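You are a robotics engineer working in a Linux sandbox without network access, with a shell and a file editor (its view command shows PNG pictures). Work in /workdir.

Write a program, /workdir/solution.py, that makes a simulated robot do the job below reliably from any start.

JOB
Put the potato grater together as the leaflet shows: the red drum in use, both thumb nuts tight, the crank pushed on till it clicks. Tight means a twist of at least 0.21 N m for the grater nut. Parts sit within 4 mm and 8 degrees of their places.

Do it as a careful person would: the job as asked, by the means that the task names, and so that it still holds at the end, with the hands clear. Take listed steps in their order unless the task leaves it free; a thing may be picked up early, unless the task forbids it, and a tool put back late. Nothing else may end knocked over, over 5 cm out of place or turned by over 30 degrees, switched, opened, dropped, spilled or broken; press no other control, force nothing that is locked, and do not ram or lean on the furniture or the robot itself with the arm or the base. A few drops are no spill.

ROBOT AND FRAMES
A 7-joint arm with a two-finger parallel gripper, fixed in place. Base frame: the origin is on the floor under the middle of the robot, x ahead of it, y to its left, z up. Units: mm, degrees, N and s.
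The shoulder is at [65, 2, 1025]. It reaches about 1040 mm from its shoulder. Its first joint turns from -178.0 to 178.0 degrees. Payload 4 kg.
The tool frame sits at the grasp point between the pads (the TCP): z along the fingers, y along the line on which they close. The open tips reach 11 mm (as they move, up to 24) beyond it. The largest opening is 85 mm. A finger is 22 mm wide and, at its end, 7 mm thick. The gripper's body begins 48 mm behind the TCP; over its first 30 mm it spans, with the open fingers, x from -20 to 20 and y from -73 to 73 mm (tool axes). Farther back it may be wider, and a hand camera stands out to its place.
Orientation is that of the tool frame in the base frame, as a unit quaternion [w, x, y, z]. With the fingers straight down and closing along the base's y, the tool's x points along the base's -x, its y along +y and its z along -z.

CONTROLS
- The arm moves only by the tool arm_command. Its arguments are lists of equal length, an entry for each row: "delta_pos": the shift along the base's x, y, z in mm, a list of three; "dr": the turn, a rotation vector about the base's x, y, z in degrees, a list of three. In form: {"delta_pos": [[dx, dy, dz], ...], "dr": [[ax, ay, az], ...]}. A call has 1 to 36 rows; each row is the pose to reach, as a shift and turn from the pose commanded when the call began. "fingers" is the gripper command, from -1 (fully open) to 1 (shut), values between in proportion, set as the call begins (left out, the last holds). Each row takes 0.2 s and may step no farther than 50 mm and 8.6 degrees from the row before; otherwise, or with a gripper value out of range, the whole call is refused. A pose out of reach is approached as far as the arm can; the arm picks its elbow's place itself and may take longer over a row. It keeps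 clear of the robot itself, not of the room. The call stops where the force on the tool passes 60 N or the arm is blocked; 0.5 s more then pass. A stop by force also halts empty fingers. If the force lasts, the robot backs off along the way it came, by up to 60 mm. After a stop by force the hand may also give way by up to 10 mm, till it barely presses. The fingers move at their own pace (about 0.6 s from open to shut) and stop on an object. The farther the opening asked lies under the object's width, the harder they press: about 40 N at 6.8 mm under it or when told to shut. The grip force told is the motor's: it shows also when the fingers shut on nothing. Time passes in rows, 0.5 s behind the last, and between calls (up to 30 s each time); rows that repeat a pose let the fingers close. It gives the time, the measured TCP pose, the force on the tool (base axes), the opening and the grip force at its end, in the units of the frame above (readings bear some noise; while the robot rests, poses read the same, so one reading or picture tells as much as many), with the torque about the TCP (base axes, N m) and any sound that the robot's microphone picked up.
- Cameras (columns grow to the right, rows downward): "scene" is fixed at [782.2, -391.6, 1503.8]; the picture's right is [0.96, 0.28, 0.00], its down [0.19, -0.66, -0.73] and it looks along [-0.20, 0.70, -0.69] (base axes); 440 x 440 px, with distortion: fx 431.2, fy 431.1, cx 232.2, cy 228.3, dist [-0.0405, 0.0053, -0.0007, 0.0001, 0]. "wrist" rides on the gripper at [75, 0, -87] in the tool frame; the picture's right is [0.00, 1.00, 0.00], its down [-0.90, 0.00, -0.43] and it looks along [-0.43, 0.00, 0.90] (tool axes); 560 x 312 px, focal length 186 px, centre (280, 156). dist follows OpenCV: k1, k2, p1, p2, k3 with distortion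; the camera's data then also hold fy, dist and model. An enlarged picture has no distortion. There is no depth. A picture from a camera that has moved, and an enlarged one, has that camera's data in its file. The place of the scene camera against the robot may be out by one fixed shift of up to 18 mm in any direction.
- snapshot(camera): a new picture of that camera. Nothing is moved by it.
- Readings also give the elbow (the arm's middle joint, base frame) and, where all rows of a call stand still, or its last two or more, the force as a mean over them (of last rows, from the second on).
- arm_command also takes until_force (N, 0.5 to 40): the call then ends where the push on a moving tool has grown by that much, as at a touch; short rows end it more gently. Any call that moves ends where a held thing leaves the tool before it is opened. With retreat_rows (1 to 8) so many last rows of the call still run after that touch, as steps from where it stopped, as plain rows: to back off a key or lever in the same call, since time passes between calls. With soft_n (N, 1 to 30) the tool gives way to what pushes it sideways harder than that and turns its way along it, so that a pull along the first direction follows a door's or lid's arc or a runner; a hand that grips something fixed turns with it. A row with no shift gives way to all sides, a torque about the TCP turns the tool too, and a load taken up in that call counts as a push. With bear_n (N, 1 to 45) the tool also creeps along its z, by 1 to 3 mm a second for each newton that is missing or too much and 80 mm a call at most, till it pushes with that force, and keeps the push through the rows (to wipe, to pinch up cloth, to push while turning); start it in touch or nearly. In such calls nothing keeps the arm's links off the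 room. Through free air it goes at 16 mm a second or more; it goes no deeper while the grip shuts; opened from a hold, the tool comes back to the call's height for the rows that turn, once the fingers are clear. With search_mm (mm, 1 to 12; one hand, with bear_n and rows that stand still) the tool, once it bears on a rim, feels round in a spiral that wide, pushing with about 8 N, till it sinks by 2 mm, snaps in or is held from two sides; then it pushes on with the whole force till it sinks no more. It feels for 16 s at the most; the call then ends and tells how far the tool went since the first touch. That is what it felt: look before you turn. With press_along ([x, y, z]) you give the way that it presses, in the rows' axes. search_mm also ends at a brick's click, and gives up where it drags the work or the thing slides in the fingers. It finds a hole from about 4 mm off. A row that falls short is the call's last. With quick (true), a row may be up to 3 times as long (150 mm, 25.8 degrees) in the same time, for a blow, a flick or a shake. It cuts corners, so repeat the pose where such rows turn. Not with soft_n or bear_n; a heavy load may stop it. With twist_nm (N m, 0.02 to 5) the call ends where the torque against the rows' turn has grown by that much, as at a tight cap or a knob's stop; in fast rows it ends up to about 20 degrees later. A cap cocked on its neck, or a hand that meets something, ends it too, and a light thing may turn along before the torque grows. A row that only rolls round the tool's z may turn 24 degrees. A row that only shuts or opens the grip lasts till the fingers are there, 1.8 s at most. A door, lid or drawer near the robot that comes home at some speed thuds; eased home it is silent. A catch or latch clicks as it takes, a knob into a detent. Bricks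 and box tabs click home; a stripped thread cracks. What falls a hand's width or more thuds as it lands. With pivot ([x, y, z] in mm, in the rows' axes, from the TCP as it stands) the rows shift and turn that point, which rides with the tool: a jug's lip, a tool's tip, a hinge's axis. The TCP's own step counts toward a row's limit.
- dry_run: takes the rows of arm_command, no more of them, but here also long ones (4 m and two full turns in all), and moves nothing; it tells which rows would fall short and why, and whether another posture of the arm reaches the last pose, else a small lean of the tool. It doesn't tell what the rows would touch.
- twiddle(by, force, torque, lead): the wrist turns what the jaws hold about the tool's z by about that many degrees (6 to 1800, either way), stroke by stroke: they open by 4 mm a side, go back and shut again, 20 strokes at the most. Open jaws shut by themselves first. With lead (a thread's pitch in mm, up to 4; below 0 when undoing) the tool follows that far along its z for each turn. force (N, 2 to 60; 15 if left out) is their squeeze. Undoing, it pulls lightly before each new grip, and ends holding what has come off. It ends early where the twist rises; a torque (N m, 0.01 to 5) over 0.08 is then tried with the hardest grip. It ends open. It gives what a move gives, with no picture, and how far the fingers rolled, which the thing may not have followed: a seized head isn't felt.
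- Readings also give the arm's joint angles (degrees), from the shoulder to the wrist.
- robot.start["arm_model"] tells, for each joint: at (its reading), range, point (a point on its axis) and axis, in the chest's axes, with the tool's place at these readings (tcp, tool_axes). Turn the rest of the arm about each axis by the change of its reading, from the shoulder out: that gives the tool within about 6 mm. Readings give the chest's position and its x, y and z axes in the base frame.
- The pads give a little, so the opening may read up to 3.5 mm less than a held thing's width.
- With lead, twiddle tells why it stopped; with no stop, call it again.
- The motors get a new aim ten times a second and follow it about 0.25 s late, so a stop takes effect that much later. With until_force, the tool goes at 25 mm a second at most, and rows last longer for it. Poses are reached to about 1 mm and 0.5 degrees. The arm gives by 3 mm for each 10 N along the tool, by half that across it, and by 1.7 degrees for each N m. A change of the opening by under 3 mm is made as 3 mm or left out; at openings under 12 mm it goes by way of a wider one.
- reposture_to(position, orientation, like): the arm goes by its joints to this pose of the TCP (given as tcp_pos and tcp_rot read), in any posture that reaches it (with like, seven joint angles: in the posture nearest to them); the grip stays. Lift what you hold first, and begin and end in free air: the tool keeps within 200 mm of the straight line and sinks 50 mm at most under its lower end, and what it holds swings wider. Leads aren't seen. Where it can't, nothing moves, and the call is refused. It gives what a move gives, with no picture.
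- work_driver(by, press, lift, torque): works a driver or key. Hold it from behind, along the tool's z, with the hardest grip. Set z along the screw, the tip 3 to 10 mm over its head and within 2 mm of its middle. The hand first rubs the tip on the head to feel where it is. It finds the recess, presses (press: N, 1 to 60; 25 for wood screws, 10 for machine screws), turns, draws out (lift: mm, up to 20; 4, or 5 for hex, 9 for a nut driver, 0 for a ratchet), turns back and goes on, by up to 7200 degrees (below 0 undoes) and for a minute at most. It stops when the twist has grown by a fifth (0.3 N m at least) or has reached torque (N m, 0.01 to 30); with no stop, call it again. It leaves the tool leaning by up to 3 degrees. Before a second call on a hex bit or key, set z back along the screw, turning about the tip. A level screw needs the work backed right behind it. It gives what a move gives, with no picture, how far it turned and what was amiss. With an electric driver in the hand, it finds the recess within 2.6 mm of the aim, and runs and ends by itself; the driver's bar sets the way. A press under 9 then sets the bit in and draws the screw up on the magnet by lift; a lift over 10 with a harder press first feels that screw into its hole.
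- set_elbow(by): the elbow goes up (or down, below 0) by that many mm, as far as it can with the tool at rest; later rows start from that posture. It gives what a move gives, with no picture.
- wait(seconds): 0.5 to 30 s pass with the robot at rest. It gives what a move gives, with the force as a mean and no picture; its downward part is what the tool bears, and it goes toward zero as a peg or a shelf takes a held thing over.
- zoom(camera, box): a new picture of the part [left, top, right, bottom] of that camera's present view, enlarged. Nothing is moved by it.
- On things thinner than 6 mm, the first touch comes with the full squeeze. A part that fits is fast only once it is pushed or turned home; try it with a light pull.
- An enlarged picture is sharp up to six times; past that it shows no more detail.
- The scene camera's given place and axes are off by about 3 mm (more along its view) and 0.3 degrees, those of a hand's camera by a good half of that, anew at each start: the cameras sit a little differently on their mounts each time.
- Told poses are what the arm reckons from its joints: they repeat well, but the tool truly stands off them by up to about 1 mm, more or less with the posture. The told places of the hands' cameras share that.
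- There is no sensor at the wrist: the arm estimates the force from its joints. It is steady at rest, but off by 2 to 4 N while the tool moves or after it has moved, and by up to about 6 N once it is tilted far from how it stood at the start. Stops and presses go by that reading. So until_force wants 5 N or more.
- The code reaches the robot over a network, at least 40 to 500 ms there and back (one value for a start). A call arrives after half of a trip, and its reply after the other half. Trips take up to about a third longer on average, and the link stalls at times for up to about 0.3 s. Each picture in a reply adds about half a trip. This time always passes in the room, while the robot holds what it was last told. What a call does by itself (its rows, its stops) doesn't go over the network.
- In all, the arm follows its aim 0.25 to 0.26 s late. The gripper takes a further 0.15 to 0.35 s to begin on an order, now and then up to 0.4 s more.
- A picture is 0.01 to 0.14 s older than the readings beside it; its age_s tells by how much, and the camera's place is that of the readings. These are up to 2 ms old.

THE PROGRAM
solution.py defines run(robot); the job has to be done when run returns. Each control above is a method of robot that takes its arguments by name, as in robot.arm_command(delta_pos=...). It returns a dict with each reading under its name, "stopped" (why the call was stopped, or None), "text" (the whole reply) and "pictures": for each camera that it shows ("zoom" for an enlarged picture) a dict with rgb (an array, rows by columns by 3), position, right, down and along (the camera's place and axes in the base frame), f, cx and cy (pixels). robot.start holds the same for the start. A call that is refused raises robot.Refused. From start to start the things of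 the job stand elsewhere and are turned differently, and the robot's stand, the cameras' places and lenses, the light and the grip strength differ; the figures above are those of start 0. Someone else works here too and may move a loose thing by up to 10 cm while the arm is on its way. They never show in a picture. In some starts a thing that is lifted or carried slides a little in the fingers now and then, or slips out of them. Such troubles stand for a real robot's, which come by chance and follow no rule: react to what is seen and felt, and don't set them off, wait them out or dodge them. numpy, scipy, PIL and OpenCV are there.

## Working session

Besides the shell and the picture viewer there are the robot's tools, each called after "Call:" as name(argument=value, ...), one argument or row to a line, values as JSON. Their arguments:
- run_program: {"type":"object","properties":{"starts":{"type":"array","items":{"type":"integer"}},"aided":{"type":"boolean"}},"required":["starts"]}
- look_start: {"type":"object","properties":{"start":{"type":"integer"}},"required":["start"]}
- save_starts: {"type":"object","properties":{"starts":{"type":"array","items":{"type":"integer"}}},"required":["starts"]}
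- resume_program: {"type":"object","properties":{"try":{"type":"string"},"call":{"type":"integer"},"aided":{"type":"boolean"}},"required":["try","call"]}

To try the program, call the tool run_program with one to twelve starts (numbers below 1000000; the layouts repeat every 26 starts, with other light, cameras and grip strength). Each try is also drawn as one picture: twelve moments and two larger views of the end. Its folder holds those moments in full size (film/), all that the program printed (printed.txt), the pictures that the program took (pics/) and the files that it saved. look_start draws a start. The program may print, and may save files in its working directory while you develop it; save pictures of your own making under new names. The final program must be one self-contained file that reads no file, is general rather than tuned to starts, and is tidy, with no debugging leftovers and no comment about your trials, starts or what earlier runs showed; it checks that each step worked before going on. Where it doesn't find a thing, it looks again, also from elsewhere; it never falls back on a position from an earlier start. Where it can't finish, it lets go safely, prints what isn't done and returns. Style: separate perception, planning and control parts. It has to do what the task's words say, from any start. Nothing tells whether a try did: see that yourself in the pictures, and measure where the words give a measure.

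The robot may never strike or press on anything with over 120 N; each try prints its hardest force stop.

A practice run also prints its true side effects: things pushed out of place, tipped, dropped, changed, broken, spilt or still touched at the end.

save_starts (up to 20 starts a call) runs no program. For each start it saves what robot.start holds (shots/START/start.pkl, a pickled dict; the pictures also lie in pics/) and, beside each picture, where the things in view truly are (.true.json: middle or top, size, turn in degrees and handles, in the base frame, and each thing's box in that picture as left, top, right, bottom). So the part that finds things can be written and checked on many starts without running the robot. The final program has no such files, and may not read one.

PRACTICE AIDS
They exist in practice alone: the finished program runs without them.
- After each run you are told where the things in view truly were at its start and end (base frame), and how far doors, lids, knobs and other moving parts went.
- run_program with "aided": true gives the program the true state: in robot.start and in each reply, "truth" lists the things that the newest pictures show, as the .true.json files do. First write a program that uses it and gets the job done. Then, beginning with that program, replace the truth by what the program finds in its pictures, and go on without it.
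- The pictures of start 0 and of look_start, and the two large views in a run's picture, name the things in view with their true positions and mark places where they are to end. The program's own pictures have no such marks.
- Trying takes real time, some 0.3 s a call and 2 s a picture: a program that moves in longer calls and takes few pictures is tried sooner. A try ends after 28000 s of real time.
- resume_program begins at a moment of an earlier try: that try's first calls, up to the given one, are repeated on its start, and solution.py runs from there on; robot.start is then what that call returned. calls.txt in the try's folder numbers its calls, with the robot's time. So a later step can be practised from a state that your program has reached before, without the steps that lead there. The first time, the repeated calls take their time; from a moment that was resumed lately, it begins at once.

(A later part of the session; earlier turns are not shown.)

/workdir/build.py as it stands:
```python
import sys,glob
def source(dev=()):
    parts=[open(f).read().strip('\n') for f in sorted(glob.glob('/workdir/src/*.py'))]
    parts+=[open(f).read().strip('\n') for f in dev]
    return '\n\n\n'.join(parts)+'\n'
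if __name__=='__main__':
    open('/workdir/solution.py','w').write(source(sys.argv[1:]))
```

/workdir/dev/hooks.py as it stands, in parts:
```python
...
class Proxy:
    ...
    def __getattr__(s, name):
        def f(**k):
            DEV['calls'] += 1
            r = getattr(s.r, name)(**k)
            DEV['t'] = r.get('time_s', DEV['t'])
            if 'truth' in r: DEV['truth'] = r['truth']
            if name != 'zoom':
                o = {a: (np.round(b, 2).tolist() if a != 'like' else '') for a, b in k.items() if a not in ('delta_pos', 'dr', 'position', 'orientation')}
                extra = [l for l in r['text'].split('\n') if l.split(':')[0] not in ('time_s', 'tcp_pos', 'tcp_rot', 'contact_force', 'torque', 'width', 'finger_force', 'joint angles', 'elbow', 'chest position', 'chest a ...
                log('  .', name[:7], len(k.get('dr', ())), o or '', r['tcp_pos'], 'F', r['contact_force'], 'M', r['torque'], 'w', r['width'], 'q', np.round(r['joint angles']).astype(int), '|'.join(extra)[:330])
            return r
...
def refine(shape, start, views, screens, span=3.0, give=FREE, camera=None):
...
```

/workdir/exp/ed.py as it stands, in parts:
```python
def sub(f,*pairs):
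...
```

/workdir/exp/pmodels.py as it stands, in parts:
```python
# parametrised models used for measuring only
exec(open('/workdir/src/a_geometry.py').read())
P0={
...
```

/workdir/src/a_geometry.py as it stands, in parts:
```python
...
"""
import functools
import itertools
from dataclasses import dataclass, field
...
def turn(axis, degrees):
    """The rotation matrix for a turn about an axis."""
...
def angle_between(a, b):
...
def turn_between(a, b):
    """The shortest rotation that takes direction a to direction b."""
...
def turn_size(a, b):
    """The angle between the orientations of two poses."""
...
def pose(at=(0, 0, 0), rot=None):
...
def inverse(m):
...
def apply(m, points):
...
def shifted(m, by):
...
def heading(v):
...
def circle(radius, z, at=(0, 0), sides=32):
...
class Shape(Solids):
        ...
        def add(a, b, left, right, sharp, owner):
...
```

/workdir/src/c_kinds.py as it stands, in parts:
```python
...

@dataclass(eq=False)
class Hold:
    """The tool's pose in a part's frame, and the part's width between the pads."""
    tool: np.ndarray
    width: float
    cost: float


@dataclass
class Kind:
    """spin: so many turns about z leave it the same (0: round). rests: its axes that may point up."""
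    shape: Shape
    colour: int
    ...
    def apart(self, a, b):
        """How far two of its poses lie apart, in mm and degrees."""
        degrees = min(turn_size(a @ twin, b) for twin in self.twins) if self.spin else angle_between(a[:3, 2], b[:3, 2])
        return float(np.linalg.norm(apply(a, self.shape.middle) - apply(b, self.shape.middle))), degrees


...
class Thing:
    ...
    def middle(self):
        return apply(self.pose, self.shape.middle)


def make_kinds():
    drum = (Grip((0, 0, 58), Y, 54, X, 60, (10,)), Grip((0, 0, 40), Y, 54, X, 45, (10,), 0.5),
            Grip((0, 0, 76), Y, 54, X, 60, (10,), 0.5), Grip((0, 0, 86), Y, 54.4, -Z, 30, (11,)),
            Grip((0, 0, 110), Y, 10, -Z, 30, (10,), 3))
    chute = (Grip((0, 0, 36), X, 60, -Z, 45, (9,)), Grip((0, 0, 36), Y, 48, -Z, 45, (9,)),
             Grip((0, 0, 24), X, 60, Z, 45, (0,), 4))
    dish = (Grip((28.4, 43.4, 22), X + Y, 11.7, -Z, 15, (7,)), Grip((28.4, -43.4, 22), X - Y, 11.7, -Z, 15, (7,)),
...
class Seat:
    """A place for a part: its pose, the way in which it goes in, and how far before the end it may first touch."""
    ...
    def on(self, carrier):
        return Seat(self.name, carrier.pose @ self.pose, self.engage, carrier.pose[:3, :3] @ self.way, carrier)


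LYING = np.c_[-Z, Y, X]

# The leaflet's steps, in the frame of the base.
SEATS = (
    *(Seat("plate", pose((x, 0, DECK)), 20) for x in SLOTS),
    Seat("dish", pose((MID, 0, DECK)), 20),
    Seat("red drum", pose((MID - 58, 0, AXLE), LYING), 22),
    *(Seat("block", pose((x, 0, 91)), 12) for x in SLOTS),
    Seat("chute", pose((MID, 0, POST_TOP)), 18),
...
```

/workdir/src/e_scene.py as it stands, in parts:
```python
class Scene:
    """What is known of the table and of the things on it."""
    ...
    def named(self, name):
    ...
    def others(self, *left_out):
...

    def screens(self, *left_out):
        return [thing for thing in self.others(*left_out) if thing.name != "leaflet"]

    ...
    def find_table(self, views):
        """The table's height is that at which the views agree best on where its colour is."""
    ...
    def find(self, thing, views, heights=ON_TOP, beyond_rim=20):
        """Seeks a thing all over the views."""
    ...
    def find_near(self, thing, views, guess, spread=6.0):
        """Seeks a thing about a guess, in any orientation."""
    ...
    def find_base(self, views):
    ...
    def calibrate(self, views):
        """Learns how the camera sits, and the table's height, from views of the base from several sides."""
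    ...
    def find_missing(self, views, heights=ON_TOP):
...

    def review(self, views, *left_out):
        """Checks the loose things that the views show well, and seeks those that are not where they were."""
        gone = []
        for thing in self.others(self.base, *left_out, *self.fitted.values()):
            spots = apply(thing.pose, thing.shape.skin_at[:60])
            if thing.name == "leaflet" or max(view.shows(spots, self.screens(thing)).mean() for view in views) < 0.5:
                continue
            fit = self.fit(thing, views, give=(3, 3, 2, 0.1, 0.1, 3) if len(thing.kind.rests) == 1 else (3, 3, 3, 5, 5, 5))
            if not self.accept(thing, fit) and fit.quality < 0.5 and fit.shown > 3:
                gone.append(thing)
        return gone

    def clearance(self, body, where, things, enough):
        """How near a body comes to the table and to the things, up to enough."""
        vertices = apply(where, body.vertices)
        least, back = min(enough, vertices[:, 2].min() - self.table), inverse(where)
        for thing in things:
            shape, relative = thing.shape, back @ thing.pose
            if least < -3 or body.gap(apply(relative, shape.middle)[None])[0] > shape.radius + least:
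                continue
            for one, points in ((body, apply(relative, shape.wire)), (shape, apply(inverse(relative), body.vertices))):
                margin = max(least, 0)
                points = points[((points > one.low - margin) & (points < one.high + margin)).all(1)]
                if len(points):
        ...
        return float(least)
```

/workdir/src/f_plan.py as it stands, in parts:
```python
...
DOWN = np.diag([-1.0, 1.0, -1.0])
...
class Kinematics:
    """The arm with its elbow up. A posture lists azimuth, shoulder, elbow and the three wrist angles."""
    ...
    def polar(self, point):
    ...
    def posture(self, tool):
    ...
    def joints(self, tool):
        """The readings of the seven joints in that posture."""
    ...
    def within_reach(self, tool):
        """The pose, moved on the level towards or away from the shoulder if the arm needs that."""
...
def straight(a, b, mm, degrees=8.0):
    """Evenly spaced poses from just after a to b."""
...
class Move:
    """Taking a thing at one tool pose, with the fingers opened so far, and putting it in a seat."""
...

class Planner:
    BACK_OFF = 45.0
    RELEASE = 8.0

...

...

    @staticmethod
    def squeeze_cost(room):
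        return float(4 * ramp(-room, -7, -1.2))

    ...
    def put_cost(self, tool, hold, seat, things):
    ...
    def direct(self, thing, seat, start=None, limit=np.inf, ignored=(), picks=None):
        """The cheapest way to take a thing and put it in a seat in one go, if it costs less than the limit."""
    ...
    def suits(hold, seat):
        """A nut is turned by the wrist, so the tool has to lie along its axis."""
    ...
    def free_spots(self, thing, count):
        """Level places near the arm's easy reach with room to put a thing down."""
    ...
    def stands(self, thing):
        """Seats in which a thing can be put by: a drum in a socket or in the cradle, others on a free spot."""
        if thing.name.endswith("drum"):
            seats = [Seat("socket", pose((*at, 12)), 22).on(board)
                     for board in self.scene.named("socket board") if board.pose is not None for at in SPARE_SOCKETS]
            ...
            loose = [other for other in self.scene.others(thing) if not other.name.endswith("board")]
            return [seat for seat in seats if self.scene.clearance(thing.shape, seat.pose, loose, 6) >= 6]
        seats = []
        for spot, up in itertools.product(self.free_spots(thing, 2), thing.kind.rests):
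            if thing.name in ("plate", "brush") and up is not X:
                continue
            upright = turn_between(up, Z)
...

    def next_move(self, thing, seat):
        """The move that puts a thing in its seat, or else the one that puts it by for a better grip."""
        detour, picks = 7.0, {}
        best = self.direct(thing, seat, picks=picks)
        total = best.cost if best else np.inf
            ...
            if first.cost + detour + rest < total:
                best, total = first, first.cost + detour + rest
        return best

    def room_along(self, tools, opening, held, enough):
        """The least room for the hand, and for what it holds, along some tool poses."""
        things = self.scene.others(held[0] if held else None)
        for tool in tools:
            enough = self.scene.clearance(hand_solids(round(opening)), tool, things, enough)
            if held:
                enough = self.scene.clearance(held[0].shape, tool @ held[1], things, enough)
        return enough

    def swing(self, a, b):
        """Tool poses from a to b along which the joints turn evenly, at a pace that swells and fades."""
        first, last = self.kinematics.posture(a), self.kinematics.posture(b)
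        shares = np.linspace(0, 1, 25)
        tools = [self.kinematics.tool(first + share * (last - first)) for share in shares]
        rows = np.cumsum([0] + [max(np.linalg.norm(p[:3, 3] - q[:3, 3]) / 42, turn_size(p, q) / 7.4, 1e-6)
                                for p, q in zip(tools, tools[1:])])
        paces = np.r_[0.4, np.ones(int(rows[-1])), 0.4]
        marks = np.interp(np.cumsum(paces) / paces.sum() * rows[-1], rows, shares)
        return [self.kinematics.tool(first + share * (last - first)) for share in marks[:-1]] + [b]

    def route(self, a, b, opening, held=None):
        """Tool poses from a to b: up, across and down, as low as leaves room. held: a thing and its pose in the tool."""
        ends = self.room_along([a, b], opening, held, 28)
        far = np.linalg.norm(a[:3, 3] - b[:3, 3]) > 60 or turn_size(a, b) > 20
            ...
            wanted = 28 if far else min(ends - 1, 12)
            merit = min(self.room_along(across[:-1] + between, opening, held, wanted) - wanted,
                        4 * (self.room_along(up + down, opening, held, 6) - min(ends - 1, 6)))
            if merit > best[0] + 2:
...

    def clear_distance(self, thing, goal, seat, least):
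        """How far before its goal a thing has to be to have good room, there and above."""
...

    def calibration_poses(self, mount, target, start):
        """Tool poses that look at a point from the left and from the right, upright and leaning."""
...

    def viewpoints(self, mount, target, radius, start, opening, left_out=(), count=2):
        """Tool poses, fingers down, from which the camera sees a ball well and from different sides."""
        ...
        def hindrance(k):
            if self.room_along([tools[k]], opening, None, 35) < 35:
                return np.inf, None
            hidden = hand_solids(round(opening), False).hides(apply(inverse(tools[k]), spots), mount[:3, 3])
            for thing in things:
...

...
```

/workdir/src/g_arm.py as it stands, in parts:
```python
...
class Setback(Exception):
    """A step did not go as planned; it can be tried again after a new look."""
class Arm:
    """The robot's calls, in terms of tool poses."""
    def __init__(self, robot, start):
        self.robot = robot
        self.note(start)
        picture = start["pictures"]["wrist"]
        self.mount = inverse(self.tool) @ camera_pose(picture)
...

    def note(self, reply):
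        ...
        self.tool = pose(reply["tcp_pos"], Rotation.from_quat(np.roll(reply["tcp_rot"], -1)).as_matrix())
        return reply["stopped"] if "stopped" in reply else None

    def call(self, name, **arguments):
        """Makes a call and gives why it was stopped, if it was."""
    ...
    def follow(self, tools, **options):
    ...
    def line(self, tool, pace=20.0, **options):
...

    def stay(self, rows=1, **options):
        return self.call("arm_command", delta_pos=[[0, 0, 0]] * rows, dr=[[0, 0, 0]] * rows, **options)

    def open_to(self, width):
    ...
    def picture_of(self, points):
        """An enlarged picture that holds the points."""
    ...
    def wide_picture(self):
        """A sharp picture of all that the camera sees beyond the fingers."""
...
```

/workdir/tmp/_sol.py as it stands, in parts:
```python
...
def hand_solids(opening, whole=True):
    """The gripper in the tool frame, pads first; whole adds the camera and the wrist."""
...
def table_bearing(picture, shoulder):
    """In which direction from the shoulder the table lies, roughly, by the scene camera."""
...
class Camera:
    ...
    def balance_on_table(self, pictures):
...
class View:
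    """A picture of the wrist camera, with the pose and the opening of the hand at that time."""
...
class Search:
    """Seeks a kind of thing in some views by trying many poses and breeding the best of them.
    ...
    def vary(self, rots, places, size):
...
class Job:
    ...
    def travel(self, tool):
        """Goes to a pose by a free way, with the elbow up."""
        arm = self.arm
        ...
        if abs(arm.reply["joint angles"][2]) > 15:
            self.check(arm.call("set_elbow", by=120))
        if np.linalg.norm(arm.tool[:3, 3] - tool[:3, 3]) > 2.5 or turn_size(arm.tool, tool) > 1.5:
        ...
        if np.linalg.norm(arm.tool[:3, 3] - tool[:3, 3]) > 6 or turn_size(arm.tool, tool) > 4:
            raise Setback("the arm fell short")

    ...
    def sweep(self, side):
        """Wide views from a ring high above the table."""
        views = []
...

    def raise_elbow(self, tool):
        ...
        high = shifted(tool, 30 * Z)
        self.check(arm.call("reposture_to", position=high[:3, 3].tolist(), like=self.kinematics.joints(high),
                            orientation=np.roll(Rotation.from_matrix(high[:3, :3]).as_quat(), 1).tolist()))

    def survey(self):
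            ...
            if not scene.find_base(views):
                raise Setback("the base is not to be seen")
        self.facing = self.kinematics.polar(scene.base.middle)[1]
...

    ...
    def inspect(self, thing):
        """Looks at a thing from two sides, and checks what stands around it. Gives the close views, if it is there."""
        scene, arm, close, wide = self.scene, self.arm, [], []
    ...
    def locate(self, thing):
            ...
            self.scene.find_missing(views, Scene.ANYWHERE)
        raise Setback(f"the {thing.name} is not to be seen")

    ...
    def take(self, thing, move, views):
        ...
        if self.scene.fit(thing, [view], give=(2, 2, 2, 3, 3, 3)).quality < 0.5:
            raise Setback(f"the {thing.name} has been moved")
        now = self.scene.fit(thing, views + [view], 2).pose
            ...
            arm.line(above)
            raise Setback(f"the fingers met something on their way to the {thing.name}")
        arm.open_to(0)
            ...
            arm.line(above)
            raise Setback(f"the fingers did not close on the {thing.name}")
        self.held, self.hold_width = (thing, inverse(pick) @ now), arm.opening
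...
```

```bash
cd /workdir && cat exp/ed.py exp/t3.py exp/lib.py && cat exp/dbg.py | head -70
```

```text
def sub(f,*pairs):
    s=open(f).read()
    for a,b in zip(pairs[::2],pairs[1::2]):
        assert s.count(a)==1,(s.count(a),a)
        s=s.replace(a,b)
    open(f,'w').write(s)
exec(open('/workdir/exp/lib.py').read());exec(open('/workdir/exp/dbg.py').read())
def world(n):
    S=Scene();S.table,S.rim,P=pickle.load(open(f'tmp/world{n}.pkl','rb'))
    for t,p in zip(S.things,P):
        if p is not None: S.put(t,p)
    return S
if __name__=='__main__':
  for n in map(int,sys.argv[1:]):
    S=world(n);K=Kinematics(pickle.load(open(f'shots/{n}/start.pkl','rb')));P=Planner(S,K);t0=time.time();out=f'{n}:'
    if len(sys.argv)==2: print({t.name:len(t.kind.holds) for t in S.things},apply(inverse(S.named('parts board')[0].pose),apply(S.named('red drum')[0].pose,58*Z)))
    for s0 in SEATS:
        seat=s0.on(S.base);th=[t for t in S.named(s0.name) if t not in S.fitted.values()][0]
        if th.pose is None: out+=' MISSING';continue
        for k in range(3):
            t=time.time();m=P.next_move(th,seat)
            if m is None: out+=f' **{th.name} NONE**';break
            put=m.goal@m.hold.tool
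            out+=f' {th.name[:3]}{"" if m.seat is seat else ">"+m.seat.name}({m.cost:.0f},{angle_between(m.pick[:3,2],-Z):.0f},{angle_between(put[:3,2],-Z):.0f})'+(f'[{time.time()-t:.0f}s]' if time.time()-t>3 else '')
            S.put(th,m.goal)
            if m.seat is seat: break
        S.put(th,seat.pose);S.fitted[s0]=th
    print(out,f'{time.time()-t0:.0f}s')
import os
os.environ['OMP_NUM_THREADS']=os.environ['OPENBLAS_NUM_THREADS']='1'
import sys,pickle,time,json
sys.path.insert(0,'/workdir')
import build
open('/workdir/tmp/_sol.py','w').write(build.source())
exec(compile(build.source(),'/workdir/tmp/_sol.py','exec'))
cv2.setNumThreads(1)
from PIL import Image
np.set_printoptions(precision=2,suppress=True,linewidth=170)
def save(ims,out,cols):
    h=max(i.shape[0] for i in ims);w=max(i.shape[1] for i in ims)
    ims=[np.pad(i,((0,h-i.shape[0]),(0,w-i.shape[1]),(0,0))) for i in ims]
    while len(ims)%cols: ims.append(np.zeros_like(ims[0]))
    Image.fromarray(np.vstack([np.hstack(ims[i:i+cols]) for i in range(0,len(ims),cols)])).save(out)
def overlay(v,things,sc=1,col=(255,0,255)):
    im=cv2.resize(v.rgb,None,fx=sc,fy=sc,interpolation=cv2.INTER_CUBIC)
    for t in things:
        if t.pose is None: continue
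        P=apply(t.pose,t.shape.seen_edges(apply(inverse(t.pose),v.eye),400)[0]);P=P[v.shows(P,[o for o in things if o is not t and o.pose is not None])]
        for u in v.project(P)[0]:
            x,y=((u+.5)*sc-.5).round().astype(int);im[y:y+1+(sc>1.5),x:x+1+(sc>1.5)]=col
    return im
def crop(v,t,size=240,pad=1.25):
    u=v.project(apply(t.pose,t.shape.corners))[0];c=(u.min(0)+u.max(0))/2;r=(u.max(0)-u.min(0)).max()/2*pad;sc=size/2/r
    im=cv2.warpAffine(v.rgb,np.array([[sc,0,size/2-c[0]*sc],[0,sc,size/2-c[1]*sc]]),(size,size),flags=cv2.INTER_CUBIC)
    for u in v.project(apply(t.pose,t.shape.seen_edges(apply(inverse(t.pose),v.eye),250)[0]))[0]:
        x,y=((u-c)*sc+size/2).round().astype(int)
        if 0<=x<size-1 and 0<=y<size-1: im[y:y+1,x:x+1]=(0,255,255)
    return im
TRUE={'base':'grater base','plate':'side plate','block':'bearing block','yellow drum':'fine drum','blue drum':'medium drum','red drum':'coarse drum','dish':'catch dish','chute':'feed chute','pusher':'potato pusher','brush':'drum brush','nut':'grater nut','crank':'grater crank','parts board':'parts board','socket board':'socket board'}
def versus(kname,kind,M,truth):
    c=apply(M,kind.shape.middle);L=[t for t in truth if t['name']==TRUE.get(kname)]
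    if not L: return None
    t=min(L,key=lambda t:np.linalg.norm(t['centre']-c));tilt=angle_between(M[:3,2],Z)
    per=360/max(kind.spin,1);dy=(heading(M[:3,0])-t['yaw']+per/2)%per-per/2 if kind.spin and t['tilt']<30 else 0
    return c-t['centre'],tilt-t['tilt'],dy,t['tilt']
def quat(q): return Rotation.from_quat(np.roll(q,-1)).as_matrix()
def load_survey(n):
    views,truth=pickle.load(open(f'/workdir/runs/006_start{n}/data.pkl','rb'))
    cam=Camera();pics=[stitch(t) for t,_ in views];cam.balance_on_table([p['rgb'] for p in pics])
    truth=truth+json.load(open(f'/workdir/shots/{n}/pics/000_scene.true.json'))['things']
    return [View(p,pose(r['tcp_pos'],quat(r['tcp_rot'])),r['width'],cam) for p,(_,r) in zip(pics,views)],cam,truth
```

```bash
cd /workdir && python3 - <<'E'
exec(open('exp/ed.py').read())
sub('src/c_kinds.py',
'''        degrees = min(turn_size(a @ twin, b) for twin in self.twins) if self.spin else angle_between(a[:3, 2], b[:3, 2])
''','''        degrees = min(turn_size(a @ twin, b) for twin in self.twins) if self.spin else angle_between(a[:3, 2], b[:3, 2])
''',
'''        return apply(self.pose, self.shape.middle)

''','''        return apply(self.pose, self.shape.middle)

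    @property
    def tilt(self):
        """How far it is from standing or lying square, in degrees."""
        up = np.abs(self.pose[2, :3])
        return float(np.degrees(np.arccos(min(up.max() if self.kind.spin else max(up[2], np.hypot(*up[:2])), 1))))

''',
'''self.engage, carrier.pose[:3, :3] @ self.way, carrier)
''','''self.engage, carrier.pose[:3, :3] @ self.way, carrier)

    def misfit(self, thing):
        """How far a thing is from sitting here: mm short along the way in, mm aside, and degrees."""
        goal = self.pose
        if self.name == "crank":
            goal = goal @ pose(rot=turn(Z, heading(goal[:3, :3].T @ thing.pose[:3, 0])))
        off = apply(goal, thing.shape.middle) - thing.middle
        short = float(off @ self.way)
        return short, float(np.linalg.norm(off - short * self.way)), thing.kind.apart(thing.pose, goal)[1]
''')
sub('src/e_scene.py',
'''    def screens(self''','''    def loose_parts(self, *left_out):
        return [thing for thing in self.others(*left_out, *self.fitted.values()) if thing.kind.grips]

    def screens(self''',
'''    def review(self, views, *left_out):
        """Checks the loose things that the views show well, and seeks those that are not where they were."""
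''','''    def review(self, views, *left_out):
        """Checks the loose things that the views show well, and gives those that are not where they were."""
''',
'''    def clearance(self''','''    def find_again(self, things, views):
        """Seeks things that have gone. Those that are not found are left where they were, to be kept clear of."""
        places = [thing.pose for thing in things]
        for thing in things:
            thing.pose = None
        found = [thing for thing in things if self.find(thing, views) or self.find(thing, views, self.ANYWHERE)]
        for thing, place in zip(things, places):
            if thing not in found:
                thing.pose = place
        return found

    def clearance(self''')
sub('src/f_plan.py',
'''class Planner:
''','''@dataclass(eq=False)
class Load:
    """A thing in the hand: its pose in the tool frame, the opening that it gives, and the tries to put it."""
    thing: Thing
    within: np.ndarray
    width: float
    move: Move
    tries: int = 0


class Planner:
''',
'''    @staticmethod
    def cheapest(''','''    def placing(self, thing, hold, seats):
        """The cheapest way to put a thing, held as it is, in one of the seats."""
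        things, best = self.scene.others(thing), None
        for seat in seats:
            goals, extras = zip(*self.goals(thing.kind, seat))
            puts = np.array(goals) @ hold.tool
            ease = self.ease(puts, 10 if seat.engage else 6) + extras
            if best is None or ease.min() < best.cost:
                cost, k, _ = self.cheapest(ease, lambda k: (self.put_cost(puts[k], hold, seat, things), None))
                if cost < (best.cost if best else np.inf):
                    best = Move(None, hold.width, hold, seat, goals[k], cost)
        return best

    def onward(self, load):
        """The move for a load: as planned, or planned anew if it has shifted, or to a stand if that fails."""
        thing, move, hold = load.thing, load.move, Hold(inverse(load.within), load.width, 0)
        mm, degrees = thing.kind.apart(load.within, inverse(move.hold.tool))
        if load.tries >= 3 or (move.seat.name == "nut" and degrees > 6):
            move = None
        elif mm > 3 or degrees > 5:
            move = self.placing(thing, hold, [move.seat])
        return move or self.placing(thing, hold, self.stands(thing))

    @staticmethod
    def cheapest(''',
'''        if thing.name.endswith("drum"):
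            seats = [Seat("socket"''','''        seats = []
        if thing.name.endswith("drum"):
            seats = [Seat("socket"''',
'''            return [seat for seat in seats if self.scene.clearance(thing.shape, seat.pose, loose, 6) >= 6]
        seats = []
        for spot, up in itertools.product(self.free_spots(thing, 2), thing.kind.rests):
            if thing.name in ("plate", "brush") and up is not X:
''','''            seats = [seat for seat in seats if self.scene.clearance(thing.shape, seat.pose, loose, 6) >= 6]
        for spot, up in itertools.product([] if seats else self.free_spots(thing, 2), thing.kind.rests):
            if thing.name.endswith(("plate", "brush", "drum")) and up is not X:
''',
'''    def next_move(self, thing, seat):
        """The move that puts a thing in its seat, or else the one that puts it by for a better grip."""
''','''    def next_move(self, thing, seat):
        """The move that puts a thing in its seat, or else the one that puts it by for a better grip.
        Also gives the cost of the whole way to the seat."""
''',
'''                best, total = first, first.cost + detour + rest
        return best
''','''                best, total = first, first.cost + detour + rest
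        return best, total

    def aside(self, thing):
        """The cheapest move that puts a thing by."""
        best, picks = None, {}
        for stand in self.stands(thing):
            best = self.direct(thing, stand, limit=best.cost if best else np.inf, picks=picks) or best
        return best

    def in_the_way(self, thing, seat, cost):
        """The loose parts that lean on a thing or on the base, or without which it is much easier to fit."""
        scene, found = self.scene, []
        for other in scene.loose_parts(thing):
            gap = min(scene.clearance(thing.shape, shifted(where, 300 * Z), [Thing(other.name, other.kind, shifted(other.pose, 300 * Z))], 99)
                      for where in (thing.pose, seat.pose))
            if gap < 3 and other.tilt > max(8, thing.tilt):
                found.append(other)
            elif gap < 70 and cost > 14 and self.direct(thing, seat, limit=min(cost - 12, 25), ignored=[other]):
                found.append(other)
        return found
''',
'''    def room_along(self, tools, opening, held, enough):
        """The least room for the hand, and for what it holds, along some tool poses."""
        things = self.scene.others(held[0] if held else None)
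        for tool in tools:
            enough = self.scene.clearance(hand_solids(round(opening)), tool, things, enough)
            if held:
                enough = self.scene.clearance(held[0].shape, tool @ held[1], things, enough)
''','''    def room_along(self, tools, opening, load, enough):
        """The least room for the hand, and for what it holds, along some tool poses."""
        things = self.scene.others(load.thing if load else None)
        for tool in tools:
            enough = self.scene.clearance(hand_solids(round(opening)), tool, things, enough)
            if load:
                enough = self.scene.clearance(load.thing.shape, tool @ load.within, things, enough)
''',
'''    def route(self, a, b, opening, held=None):
        """Tool poses from a to b: up, across and down, as low as leaves room. held: a thing and its pose in the tool."""
        ends = self.room_along([a, b], opening, held, 28)''','''    def route(self, a, b, opening, load=None):
        """Tool poses from a to b: up, across and down, as low as leaves room."""
        ends = self.room_along([a, b], opening, load, 28)''',
'''between, opening, held, wanted)''','''between, opening, load, wanted)''',
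'''up + down, opening, held, 6)''','''up + down, opening, load, 6)''',
'''    def viewpoints(self, mount, target, radius, start, opening, left_out=(), count=2):''','''    def viewpoints(self, mount, target, radius, start, left_out=(), count=2):''',
'''self.room_along([tools[k]], opening, None, 35)''','''self.room_along([tools[k]], 85, None, 35)''',
'''hand_solids(round(opening), False).hides''','''hand_solids(85, False).hides''')
sub('src/g_arm.py',
'''        self.robot = robot
''','''        self.robot, self.clicks = robot, 0
''',
'''        return reply["stopped"] if "stopped" in reply else None
''','''        self.clicks += any(line.startswith("heard") and ("snap" in line or "click" in line) for line in reply["text"].splitlines())
        return reply["stopped"]
''',
'''    def stay(self''','''    def roll(self, degrees):
        """Turns the tool about its own z."""
        angles = np.linspace(0, degrees, int(abs(degrees) / 20) + 2)[1:]
        for part in np.array_split(angles, len(angles) // 8 + 1):
            steps = np.outer(part - part[0] + angles[0], self.tool[:3, 2])
            self.call("arm_command", delta_pos=np.zeros_like(steps).tolist(), dr=steps.tolist())

    def distance(self, tool):
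        return float(np.linalg.norm(self.tool[:3, 3] - tool[:3, 3]))

    def stay(self''')
E
cat > src/h_job.py <<'E'
class Mover:
    """Moves the hand, and what it holds, through free air."""

    def __init__(self, arm, planner):
        self.arm, self.planner, self.kinematics = arm, planner, planner.kinematics
        self.load = None

    def check(self, stopped):
        if self.load and self.arm.opening < 1.2:
            raise Setback(f"the {self.load.thing.name} slipped out")
        if stopped:
            raise Setback(stopped)

    def travel(self, tool):
        """Goes to a pose by a free way, with the elbow up."""
        arm = self.arm
        self.check(arm.follow(self.planner.route(arm.tool, tool, arm.opening, self.load)))
        if abs(arm.reply["joint angles"][2]) > 20:
            self.check(arm.call("set_elbow", by=120))
        if arm.distance(tool) > 2.5 or turn_size(arm.tool, tool) > 1.5:
            self.check(arm.line(tool))
        if arm.distance(tool) > 6 or turn_size(arm.tool, tool) > 4:
            raise Setback("the arm fell short")

    def shift(self, by, pace=10):
        self.check(self.arm.line(self.kinematics.within_reach(shifted(self.arm.tool, by)), pace))

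    def back_off(self):
        self.shift(-Planner.BACK_OFF * self.arm.tool[:3, 2])

    def reposture(self, tool):
        """Rises to the height of a pose and goes there in the posture that the arm works in."""
        arm = self.arm
        self.shift(max(tool[2, 3] + 40 - arm.tool[2, 3], 0) * Z, 40)
        high = shifted(tool, 30 * Z)
        self.check(arm.call("reposture_to", position=high[:3, 3].tolist(), like=self.kinematics.joints(high),
                            orientation=np.roll(Rotation.from_matrix(high[:3, :3]).as_quat(), 1).tolist()))

    def cramped(self):
        """Whether the joints are far from the posture that the arm works in."""
        return np.abs(np.array(self.arm.reply["joint angles"]) - self.kinematics.joints(self.arm.tool)).max() > 45


class Watcher:
    """Takes the camera to where it can see, and keeps the scene up to date."""

    def __init__(self, mover, start):
        self.mover, self.arm, self.planner, self.scene = mover, mover.arm, mover.planner, mover.planner.scene
        self.facing = table_bearing(start["pictures"]["scene"], mover.kinematics.shoulder)

    def view(self, picture):
        return View(picture, self.arm.tool, self.arm.opening, self.scene.camera)

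    def view_of(self, shape, where, margin):
        corners = apply(where, shape.corners)
        return self.view(self.arm.picture_of(np.vstack([corners + margin * way for way in (X, Y, -X, -Y)])))

    def view_around(self, point, radius):
        return self.view(self.arm.picture_of(point + circle(radius, 0, sides=12)))

    def sweep(self, side):
        """Wide views from a ring high above the table."""
        views = []
        for offset in np.arange(-45, 56, 20):
            tool = self.planner.lookout(self.facing + side * offset, side)
            if self.scene.table is not None:
                self.mover.travel(tool)
            elif views:
                self.mover.check(self.arm.follow(self.planner.swing(self.arm.tool, tool)))
            else:
                self.mover.reposture(tool)
            views.append(self.view(self.arm.wide_picture()))
        return views

    def survey(self):
        """Finds the table and all that is on it."""
        scene = self.scene
        views = self.sweep(1)
        scene.camera.balance_on_table([view.rgb for view in views])
        scene.find_table(views)
        if not scene.find_base(views):
            views += self.sweep(-1)
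            scene.find_table(views)
            if not scene.find_base(views):
                raise Setback("the base is not to be seen")
        self.facing = self.planner.kinematics.polar(scene.base.middle)[1]
        scene.find_missing(views)
        if any(thing.pose is None for thing in scene.things):
            scene.find_missing(views + self.sweep(-1))
        scene.calibrate(self.views_of_base())

    def views_of_base(self):
        base, views = self.scene.base, []
        for tool in self.planner.calibration_poses(self.arm.mount, base.middle, self.arm.tool):
            self.mover.travel(tool)
            views.append(self.view_of(base.shape, base.pose, 8))
        return views

    def look_at(self, target, radius, *left_out):
        """Goes in turn to two places from which a ball shows well."""
        for tool in self.planner.viewpoints(self.arm.mount, target, radius, self.arm.tool, left_out):
            self.mover.travel(tool)
            if self.arm.opening < 80 and not self.mover.load:
                self.arm.open_to(85)
            yield

    def inspect(self, thing):
        """Looks at a thing from two sides, and checks what stands around it. Gives the close views, if it is there."""
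        scene, close, wide = self.scene, [], []
        for _ in self.look_at(thing.middle, thing.shape.radius, thing):
            close.append(self.view_of(thing.shape, thing.pose, 14))
            wide.append(self.view_around(thing.middle - 10 * Z, 140))
        if close and scene.find_near(thing, close, thing.pose):
            scene.find_again(scene.review(wide, thing), wide)
            return close
        thing.pose = None
        if wide:
            scene.find_again(scene.review(wide) + [thing], wide)
        return None

    def seek_below(self, thing, point):
        """Seeks a thing that fell from a point."""
        target = np.r_[point[:2], self.scene.table + 30]
        views = [self.view_around(target, 170) for _ in self.look_at(target, 110)]
        if views:
            self.scene.find_again(self.scene.review(views) + [thing], views)

    def seek_all(self, side):
        """Looks the whole table over for things that have gone."""
        scene, views = self.scene, self.sweep(side)
        held = [self.mover.load.thing] if self.mover.load else []
        if scene.fit(scene.base, views).quality < scene.FOUND:
            scene.find_base(views)
        scene.find_again(scene.review(views) + [t for t in scene.things if t.pose is None and t not in held], views)

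    def locate(self, thing):
        """Makes sure where a thing is, seeking all over the table if it has gone. Gives close views of it."""
        for side in (1, -1, 0):
            for _ in range(2):
                views = thing.pose is not None and self.inspect(thing)
                if views:
                    return views
            if side:
                thing.pose = None
                self.seek_all(side)
        raise Setback(f"the {thing.name} is not to be seen")

    def measure_load(self):
        """Measures how the held thing sits in the fingers. Gives whether it could."""
        load, screens = self.mover.load, self.scene.screens()
        shape, guess = load.thing.shape, self.arm.tool @ load.within
        view = self.view_of(shape, guess, 10)
        fit = refine(shape, guess, [view], screens, 4, (4, 4, 4, 6, 6, 6))
        if fit.quality < 0.7:
            search = Search(load.thing.kind, [view], screens, self.scene.table, (-50, 900))
            other = search.best(*search.vary(np.tile(guess[:3, :3], (3000, 1, 1)), np.tile(apply(guess, shape.middle), (3000, 1)), 7))
            fit = other if other and other.evidence > 1.1 * fit.evidence else fit
        if fit.quality > 0.5:
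            load.within = inverse(self.arm.tool) @ fit.pose
        return fit.quality > 0.5

    def sight(self, seat, goal):
        """The goal as the camera sees it from here, or None if the seat does not show where it should."""
        carrier, load = seat.carrier, self.mover.load
        if carrier is None:
            return goal
        held = Thing("held", load.thing.kind, self.arm.tool @ load.within)
        fit = refine(carrier.shape, carrier.pose, [self.view_around(goal[:3, 3], 75)], self.scene.screens(carrier) + [held],
                     3, (2, 2, 1.5, 0.25, 0.25, 1))
        return fit.pose @ inverse(carrier.pose) @ goal if fit.quality > 0.45 else None


class Fitter:
    """Takes things and puts them in their seats."""

    THREAD, PITCH = 6.5, 1.0

    def __init__(self, watcher):
        self.watcher, self.mover, self.arm = watcher, watcher.mover, watcher.arm
        self.planner, self.scene = watcher.planner, watcher.scene
        self.fast = set()

    def reach_down(self, tool):
        """Brings the open fingers gently from where they are backed off to a pose."""
        arm, above = self.arm, tool @ pose(-Planner.BACK_OFF * Z)
        if arm.follow([above] + straight(above, tool, 5) + [tool], until_force=9) and arm.distance(tool) > 2.5:
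            arm.line(above)
            raise Setback("the fingers met something on their way")

    def take(self, thing, move, views):
        arm, scene, before = self.arm, self.scene, thing.pose
        arm.open_to(move.opening)
        self.mover.travel(move.pick @ pose(-Planner.BACK_OFF * Z))
        view = self.watcher.view_of(thing.shape, before, 12)
        if scene.fit(thing, [view], give=(2, 2, 2, 3, 3, 3)).quality < 0.5:
            raise Setback(f"the {thing.name} has been moved")
        now = scene.fit(thing, views + [view], 2).pose
        pick = shifted(move.pick, apply(now @ inverse(before), move.pick[:3, 3]) - move.pick[:3, 3])
        self.reach_down(pick)
        arm.open_to(0)
        if not -6 < arm.opening - move.hold.width < 4 or arm.opening < 1.2:
            arm.open_to(move.opening)
            self.mover.back_off()
            raise Setback(f"the fingers did not close on the {thing.name}")
        self.mover.load, thing.pose = Load(thing, inverse(pick) @ now, arm.opening, move), None
        self.mover.shift(38 * Z, 8)
        self.watcher.measure_load()

    def tool_for(self, move, goal, back):
        """The tool pose that brings the load to so far before a goal."""
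        load = self.mover.load
        if not load.thing.kind.spin:
            planned = move.goal @ move.hold.tool @ load.within
            goal = pose(goal[:3, 3], turn_between(planned[:3, 2], goal[:3, 2]) @ planned[:3, :3])
        return shifted(goal, -back * move.seat.way) @ inverse(load.within)

    def line_up(self, move):
        """Brings the load just before its seat, and gives the tool pose at which it will be home."""
        seat, arm, load = move.seat, self.arm, self.mover.load
        low = seat.engage + 6
        high = self.planner.clear_distance(load.thing, move.goal, seat, low)
        self.mover.travel(self.tool_for(move, move.goal, high))
        for back in (high, low, low) if high > low + 12 else (low, low):
            if not self.watcher.measure_load() and seat.engage:
                raise Setback(f"it does not show how the {load.thing.name} sits in the fingers")
            seen = self.watcher.sight(seat, move.goal)
            if seen is None:
                raise Setback(f"the {seat.carrier.name} is not where it was")
            tool = self.tool_for(move, seen, back)
            mm, degrees = load.thing.kind.apart(arm.tool @ load.within, tool @ load.within)
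            if back == low and mm < 0.6 and degrees < 0.7:
                break
            if degrees > 7 or load.thing.kind.apart(load.within, inverse(move.hold.tool))[0] > 6:
                raise Setback(f"the {load.thing.name} has slid in the fingers")
            level = shifted(tool, seat.way * ((arm.tool[:3, 3] - tool[:3, 3]) @ seat.way))
            self.mover.check(arm.follow(straight(arm.tool, level, 6, 3) + [level] + straight(level, tool, 15) + [tool]))
        return self.tool_for(move, seen, 0)

    def short_of(self, home, seat):
        return float((home[:3, 3] - self.arm.tool[:3, 3]) @ seat.way)

    def withdraw(self, home, seat):
        self.mover.shift((self.short_of(home, seat) - seat.engage - 8) * seat.way, 6)
        raise Setback(f"the {self.mover.load.thing.name} does not go in")

    def slide_in(self, home, seat, enough, beyond=5):
        """Slides the load along its way till it is at most so far short of home, feeling for the seat if it catches."""
        arm, start = self.arm, shifted(home, -self.short_of(home, seat) * seat.way)
        arm.follow([start] + straight(start, shifted(home, beyond * seat.way), 2.5), until_force=7)
        self.mover.check(None)
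        if self.short_of(home, seat) > enough and seat.engage:
            arm.stay(3, bear_n=4 + 6 * self.mover.load.tries, search_mm=3, press_along=seat.way.tolist())
            self.mover.check(None)
            if self.short_of(home, seat) > enough:
                self.withdraw(home, seat)

    def push_on(self, home, seat):
        """Pushes the crank on till it clicks, then draws the drum, which gives way, back to the middle."""
        arm, clicks = self.arm, self.arm.clicks
        self.slide_in(home, seat, 1.5, 3)
        for depth in np.arange(5, 19, 1.5):
            if arm.clicks > clicks or -np.dot(arm.reply["contact_force"], seat.way) > 42:
                break
            self.mover.check(arm.line(shifted(home, depth * seat.way), 2))
        if arm.clicks == clicks:
            self.withdraw(home, seat)
        self.fast.add(self.mover.load.thing)
        self.mover.check(arm.line(home, 2))

    def let_go(self):
        load, self.mover.load = self.mover.load, None
        self.scene.put(load.thing, self.arm.tool @ load.within)
        self.arm.open_to(max(load.width + Planner.RELEASE + 1.5, 16))

    def tighten(self, nut, seat):
        """Turns a nut that is between the fingers down its stud till the twist rises, well above what is asked."""
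        arm, height = self.arm, seat.misfit(nut)[0]
        torques = [0.3, 0.3, 0.25, 0.25]
        for _ in range(7):
            turns = min(max(height, 0) / self.PITCH + 0.7, 4)
            stopped = arm.call("twiddle", by=360 * turns, lead=self.PITCH, torque=torques[0])
            nut.pose = shifted(seat.pose, max(height - turns * self.PITCH, 0) * Z if not stopped else 0 * Z)
            fit = refine(nut.shape, nut.pose, [self.watcher.view_of(nut.shape, nut.pose, 15)], [], 3, (1, 1, 4, 2, 2, 2))
            if fit.quality < 0.5:
                break
            nut.pose, height = fit.pose, seat.misfit(Thing(nut.name, nut.kind, fit.pose))[0]
            if stopped and "twist" in stopped and height < 1.5:
                self.fast.add(nut)
                break
            if stopped:
                arm.call("twiddle", by=-200, lead=-self.PITCH)
            elif height < 0.7 and len(torques) > 1:
                torques.pop(0)
        self.mover.back_off()
        arm.roll(arm.reply["joint angles"][6])

    def tighten_again(self, nut, seat):
        hold = next(hold for hold in nut.kind.holds if Planner.suits(hold, seat))
        move = self.planner.placing(nut, hold, [seat])
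        if move is None:
            raise Setback("there is no room to turn the nut")
        tool = shifted(move.goal @ hold.tool, max(seat.misfit(nut)[0], 0) * Z)
        self.arm.open_to(hold.width + 12)
        self.mover.travel(tool @ pose(-Planner.BACK_OFF * Z))
        self.reach_down(tool)
        self.tighten(nut, seat)

    def put(self):
        """Puts the load where it is to go, or by if that fails."""
        load = self.mover.load
        move = self.planner.onward(load)
        load.tries += 1
        if move is None or load.tries > 6:
            return self.put_down()
        load.move, seat = move, move.seat
        home = self.line_up(move)
        if seat.name == "crank":
            self.push_on(home, seat)
        else:
            self.slide_in(home, seat, 2.5 + self.THREAD * (seat.name == "nut"))
        if seat.name == "nut":
            self.mover.load, load.thing.pose = None, self.arm.tool @ load.within
            return self.tighten(load.thing, seat)
        self.let_go()
        return self.mover.back_off()

    def put_down(self):
        """Lowers the load, turned as it is, on to a free spot and lets it go."""
        arm, load = self.arm, self.mover.load
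        at = arm.tool @ load.within
        lowest = np.r_[apply(at, load.thing.shape.middle)[:2], apply(at, load.thing.shape.corners)[:, 2].min()]
        for spot in self.planner.free_spots(load.thing, 1):
            with contextlib.suppress(Setback):
                self.mover.travel(shifted(arm.tool, spot + 40 * Z - lowest))
        drop = apply(arm.tool @ load.within, load.thing.shape.corners)[:, 2].min() - self.scene.table
        arm.line(shifted(arm.tool, -(drop + 10) * Z), 5, until_force=6)
        self.let_go()
        self.mover.back_off()


class Job:
    """Works through the leaflet's steps."""

    ROUNDS = 14

    def __init__(self, robot, start):
        self.arm, self.scene = Arm(robot, start), Scene()
        self.planner = Planner(self.scene, Kinematics(start))
        self.mover = Mover(self.arm, self.planner)
        self.watcher = Watcher(self.mover, start)
        self.fitter = Fitter(self.watcher)

    def choose(self, step):
        """Of the parts that suit a step, the one that is easiest to fit."""
        seat = step.on(self.scene.base)

        def cost(thing):
            move = None if thing.pose is None else self.planner.direct(thing, seat)
            return (thing.pose is None, move.cost if move else np.inf)

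        things = [thing for thing in self.scene.named(step.name) if thing not in self.scene.fitted.values()]
        return things[0] if len(things) == 1 else min(things, key=cost)

    def fetch(self, thing, seat, views):
        """Takes the thing, or first one that is in its way."""
        move, cost = self.planner.next_move(thing, seat)
        for other in self.planner.in_the_way(thing, seat, cost):
            other_views = self.watcher.locate(other)
            aside = self.planner.aside(other)
            if aside:
                return self.fitter.take(other, aside, other_views)
        if move is None:
            raise Setback(f"there is no way to take the {thing.name}")
        return self.fitter.take(thing, move, views)

    def advance(self, step, thing):
        """Looks at how a step stands and does what comes next. Gives whether it is done."""
        if not self.mover.load:
            views, seat = self.watcher.locate(thing), step.on(self.scene.base)
            short, aside, degrees = seat.misfit(thing)
            fast = thing in self.fitter.fast or step.name not in ("nut", "crank")
            if np.hypot(short, aside) < 3 and degrees < 5 and fast:
                return True
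            self.fitter.fast.discard(thing)
            if step.name == "nut" and short < Fitter.THREAD + 2 and aside < 3 and degrees < 10:
                self.fitter.tighten_again(thing, seat)
                return False
            self.fetch(thing, seat, views)
        self.fitter.put()
        return False

    def recover(self, setback):
        """Brings the hand clear after a setback, and seeks what has slipped out of it or has been moved."""
        arm, mover, load = self.arm, self.mover, self.mover.load
        arm.stay(2)
        lost, place = load and arm.opening < 1.2, arm.tool[:3, 3]
        if lost:
            mover.load = None
        mover.shift(25 * Z)
        if mover.cramped():
            mover.reposture(self.planner.lookout(self.planner.kinematics.polar(place)[1], 0))
        if lost:
            self.watcher.seek_below(load.thing, place)
        elif load and load.move.seat.carrier and load.move.seat.carrier.name in str(setback):
            self.watcher.seek_all(1)
            load.move = dataclasses.replace(load.move, seat=load.move.seat.anew())

    def complete(self, step):
        thing, last = self.choose(step), None
        for _ in range(self.ROUNDS):
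            try:
                if self.advance(step, thing):
                    self.scene.fitted[step] = thing
                    return
            except Setback as setback:
                last = setback
                with contextlib.suppress(Setback):
                    self.recover(setback)
        raise Setback(last or f"the {step.name} does not sit")

    def finish(self):
        """Leaves the hand empty, open and clear."""
        with contextlib.suppress(Setback):
            if self.mover.load:
                self.fitter.put_down()
        with contextlib.suppress(Setback):
            self.mover.shift(max(self.planner.lookout(0, 0)[2, 3] - self.arm.tool[2, 3], 0) * Z, 30)

    def run(self):
        try:
            self.watcher.survey()
            for step in SEATS:
                if step not in self.scene.fitted:
                    self.complete(step)
            print("The grater is put together.")
        except Setback as setback:
            left = [step.name for step in SEATS if step not in self.scene.fitted]
            print(f"Stopped, as {setback}. Not fitted: {', '.join(left)}.")
        self.finish()


def run(robot):
    Job(robot, robot.start).run()
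E
python3 - <<'E'
exec(open('/workdir/exp/ed.py').read())
sub('/workdir/src/a_geometry.py','import functools\n','import contextlib\nimport functools\n')
sub('/workdir/src/f_plan.py','''    def calibration_poses(''','''    def lookout(self, azimuth, side):
        """A tool pose high above the table, fingers down, with the camera turned to one side."""
        return pose(self.kinematics.shoulder + turn(Z, azimuth) @ (560, 0, 65), turn(Z, azimuth + (90 * side or 180)) @ DOWN)

    def calibration_poses(''')
E
python3 - <<'E'
exec(open('/workdir/exp/lib.py').read())
K=Kinematics(pickle.load(open('/workdir/shots/5/start.pkl','rb')));P=Planner(Scene(),K)
for s in (1,0,-1): print(K.posture(P.lookout(10,s)))
E
```

```text
[10.   36.02 47.76  0.   96.23 90.  ]
[10.   36.02 47.76  0.   96.23 -0.  ]
[ 10.    36.02  47.76   0.    96.23 -90.  ]
```

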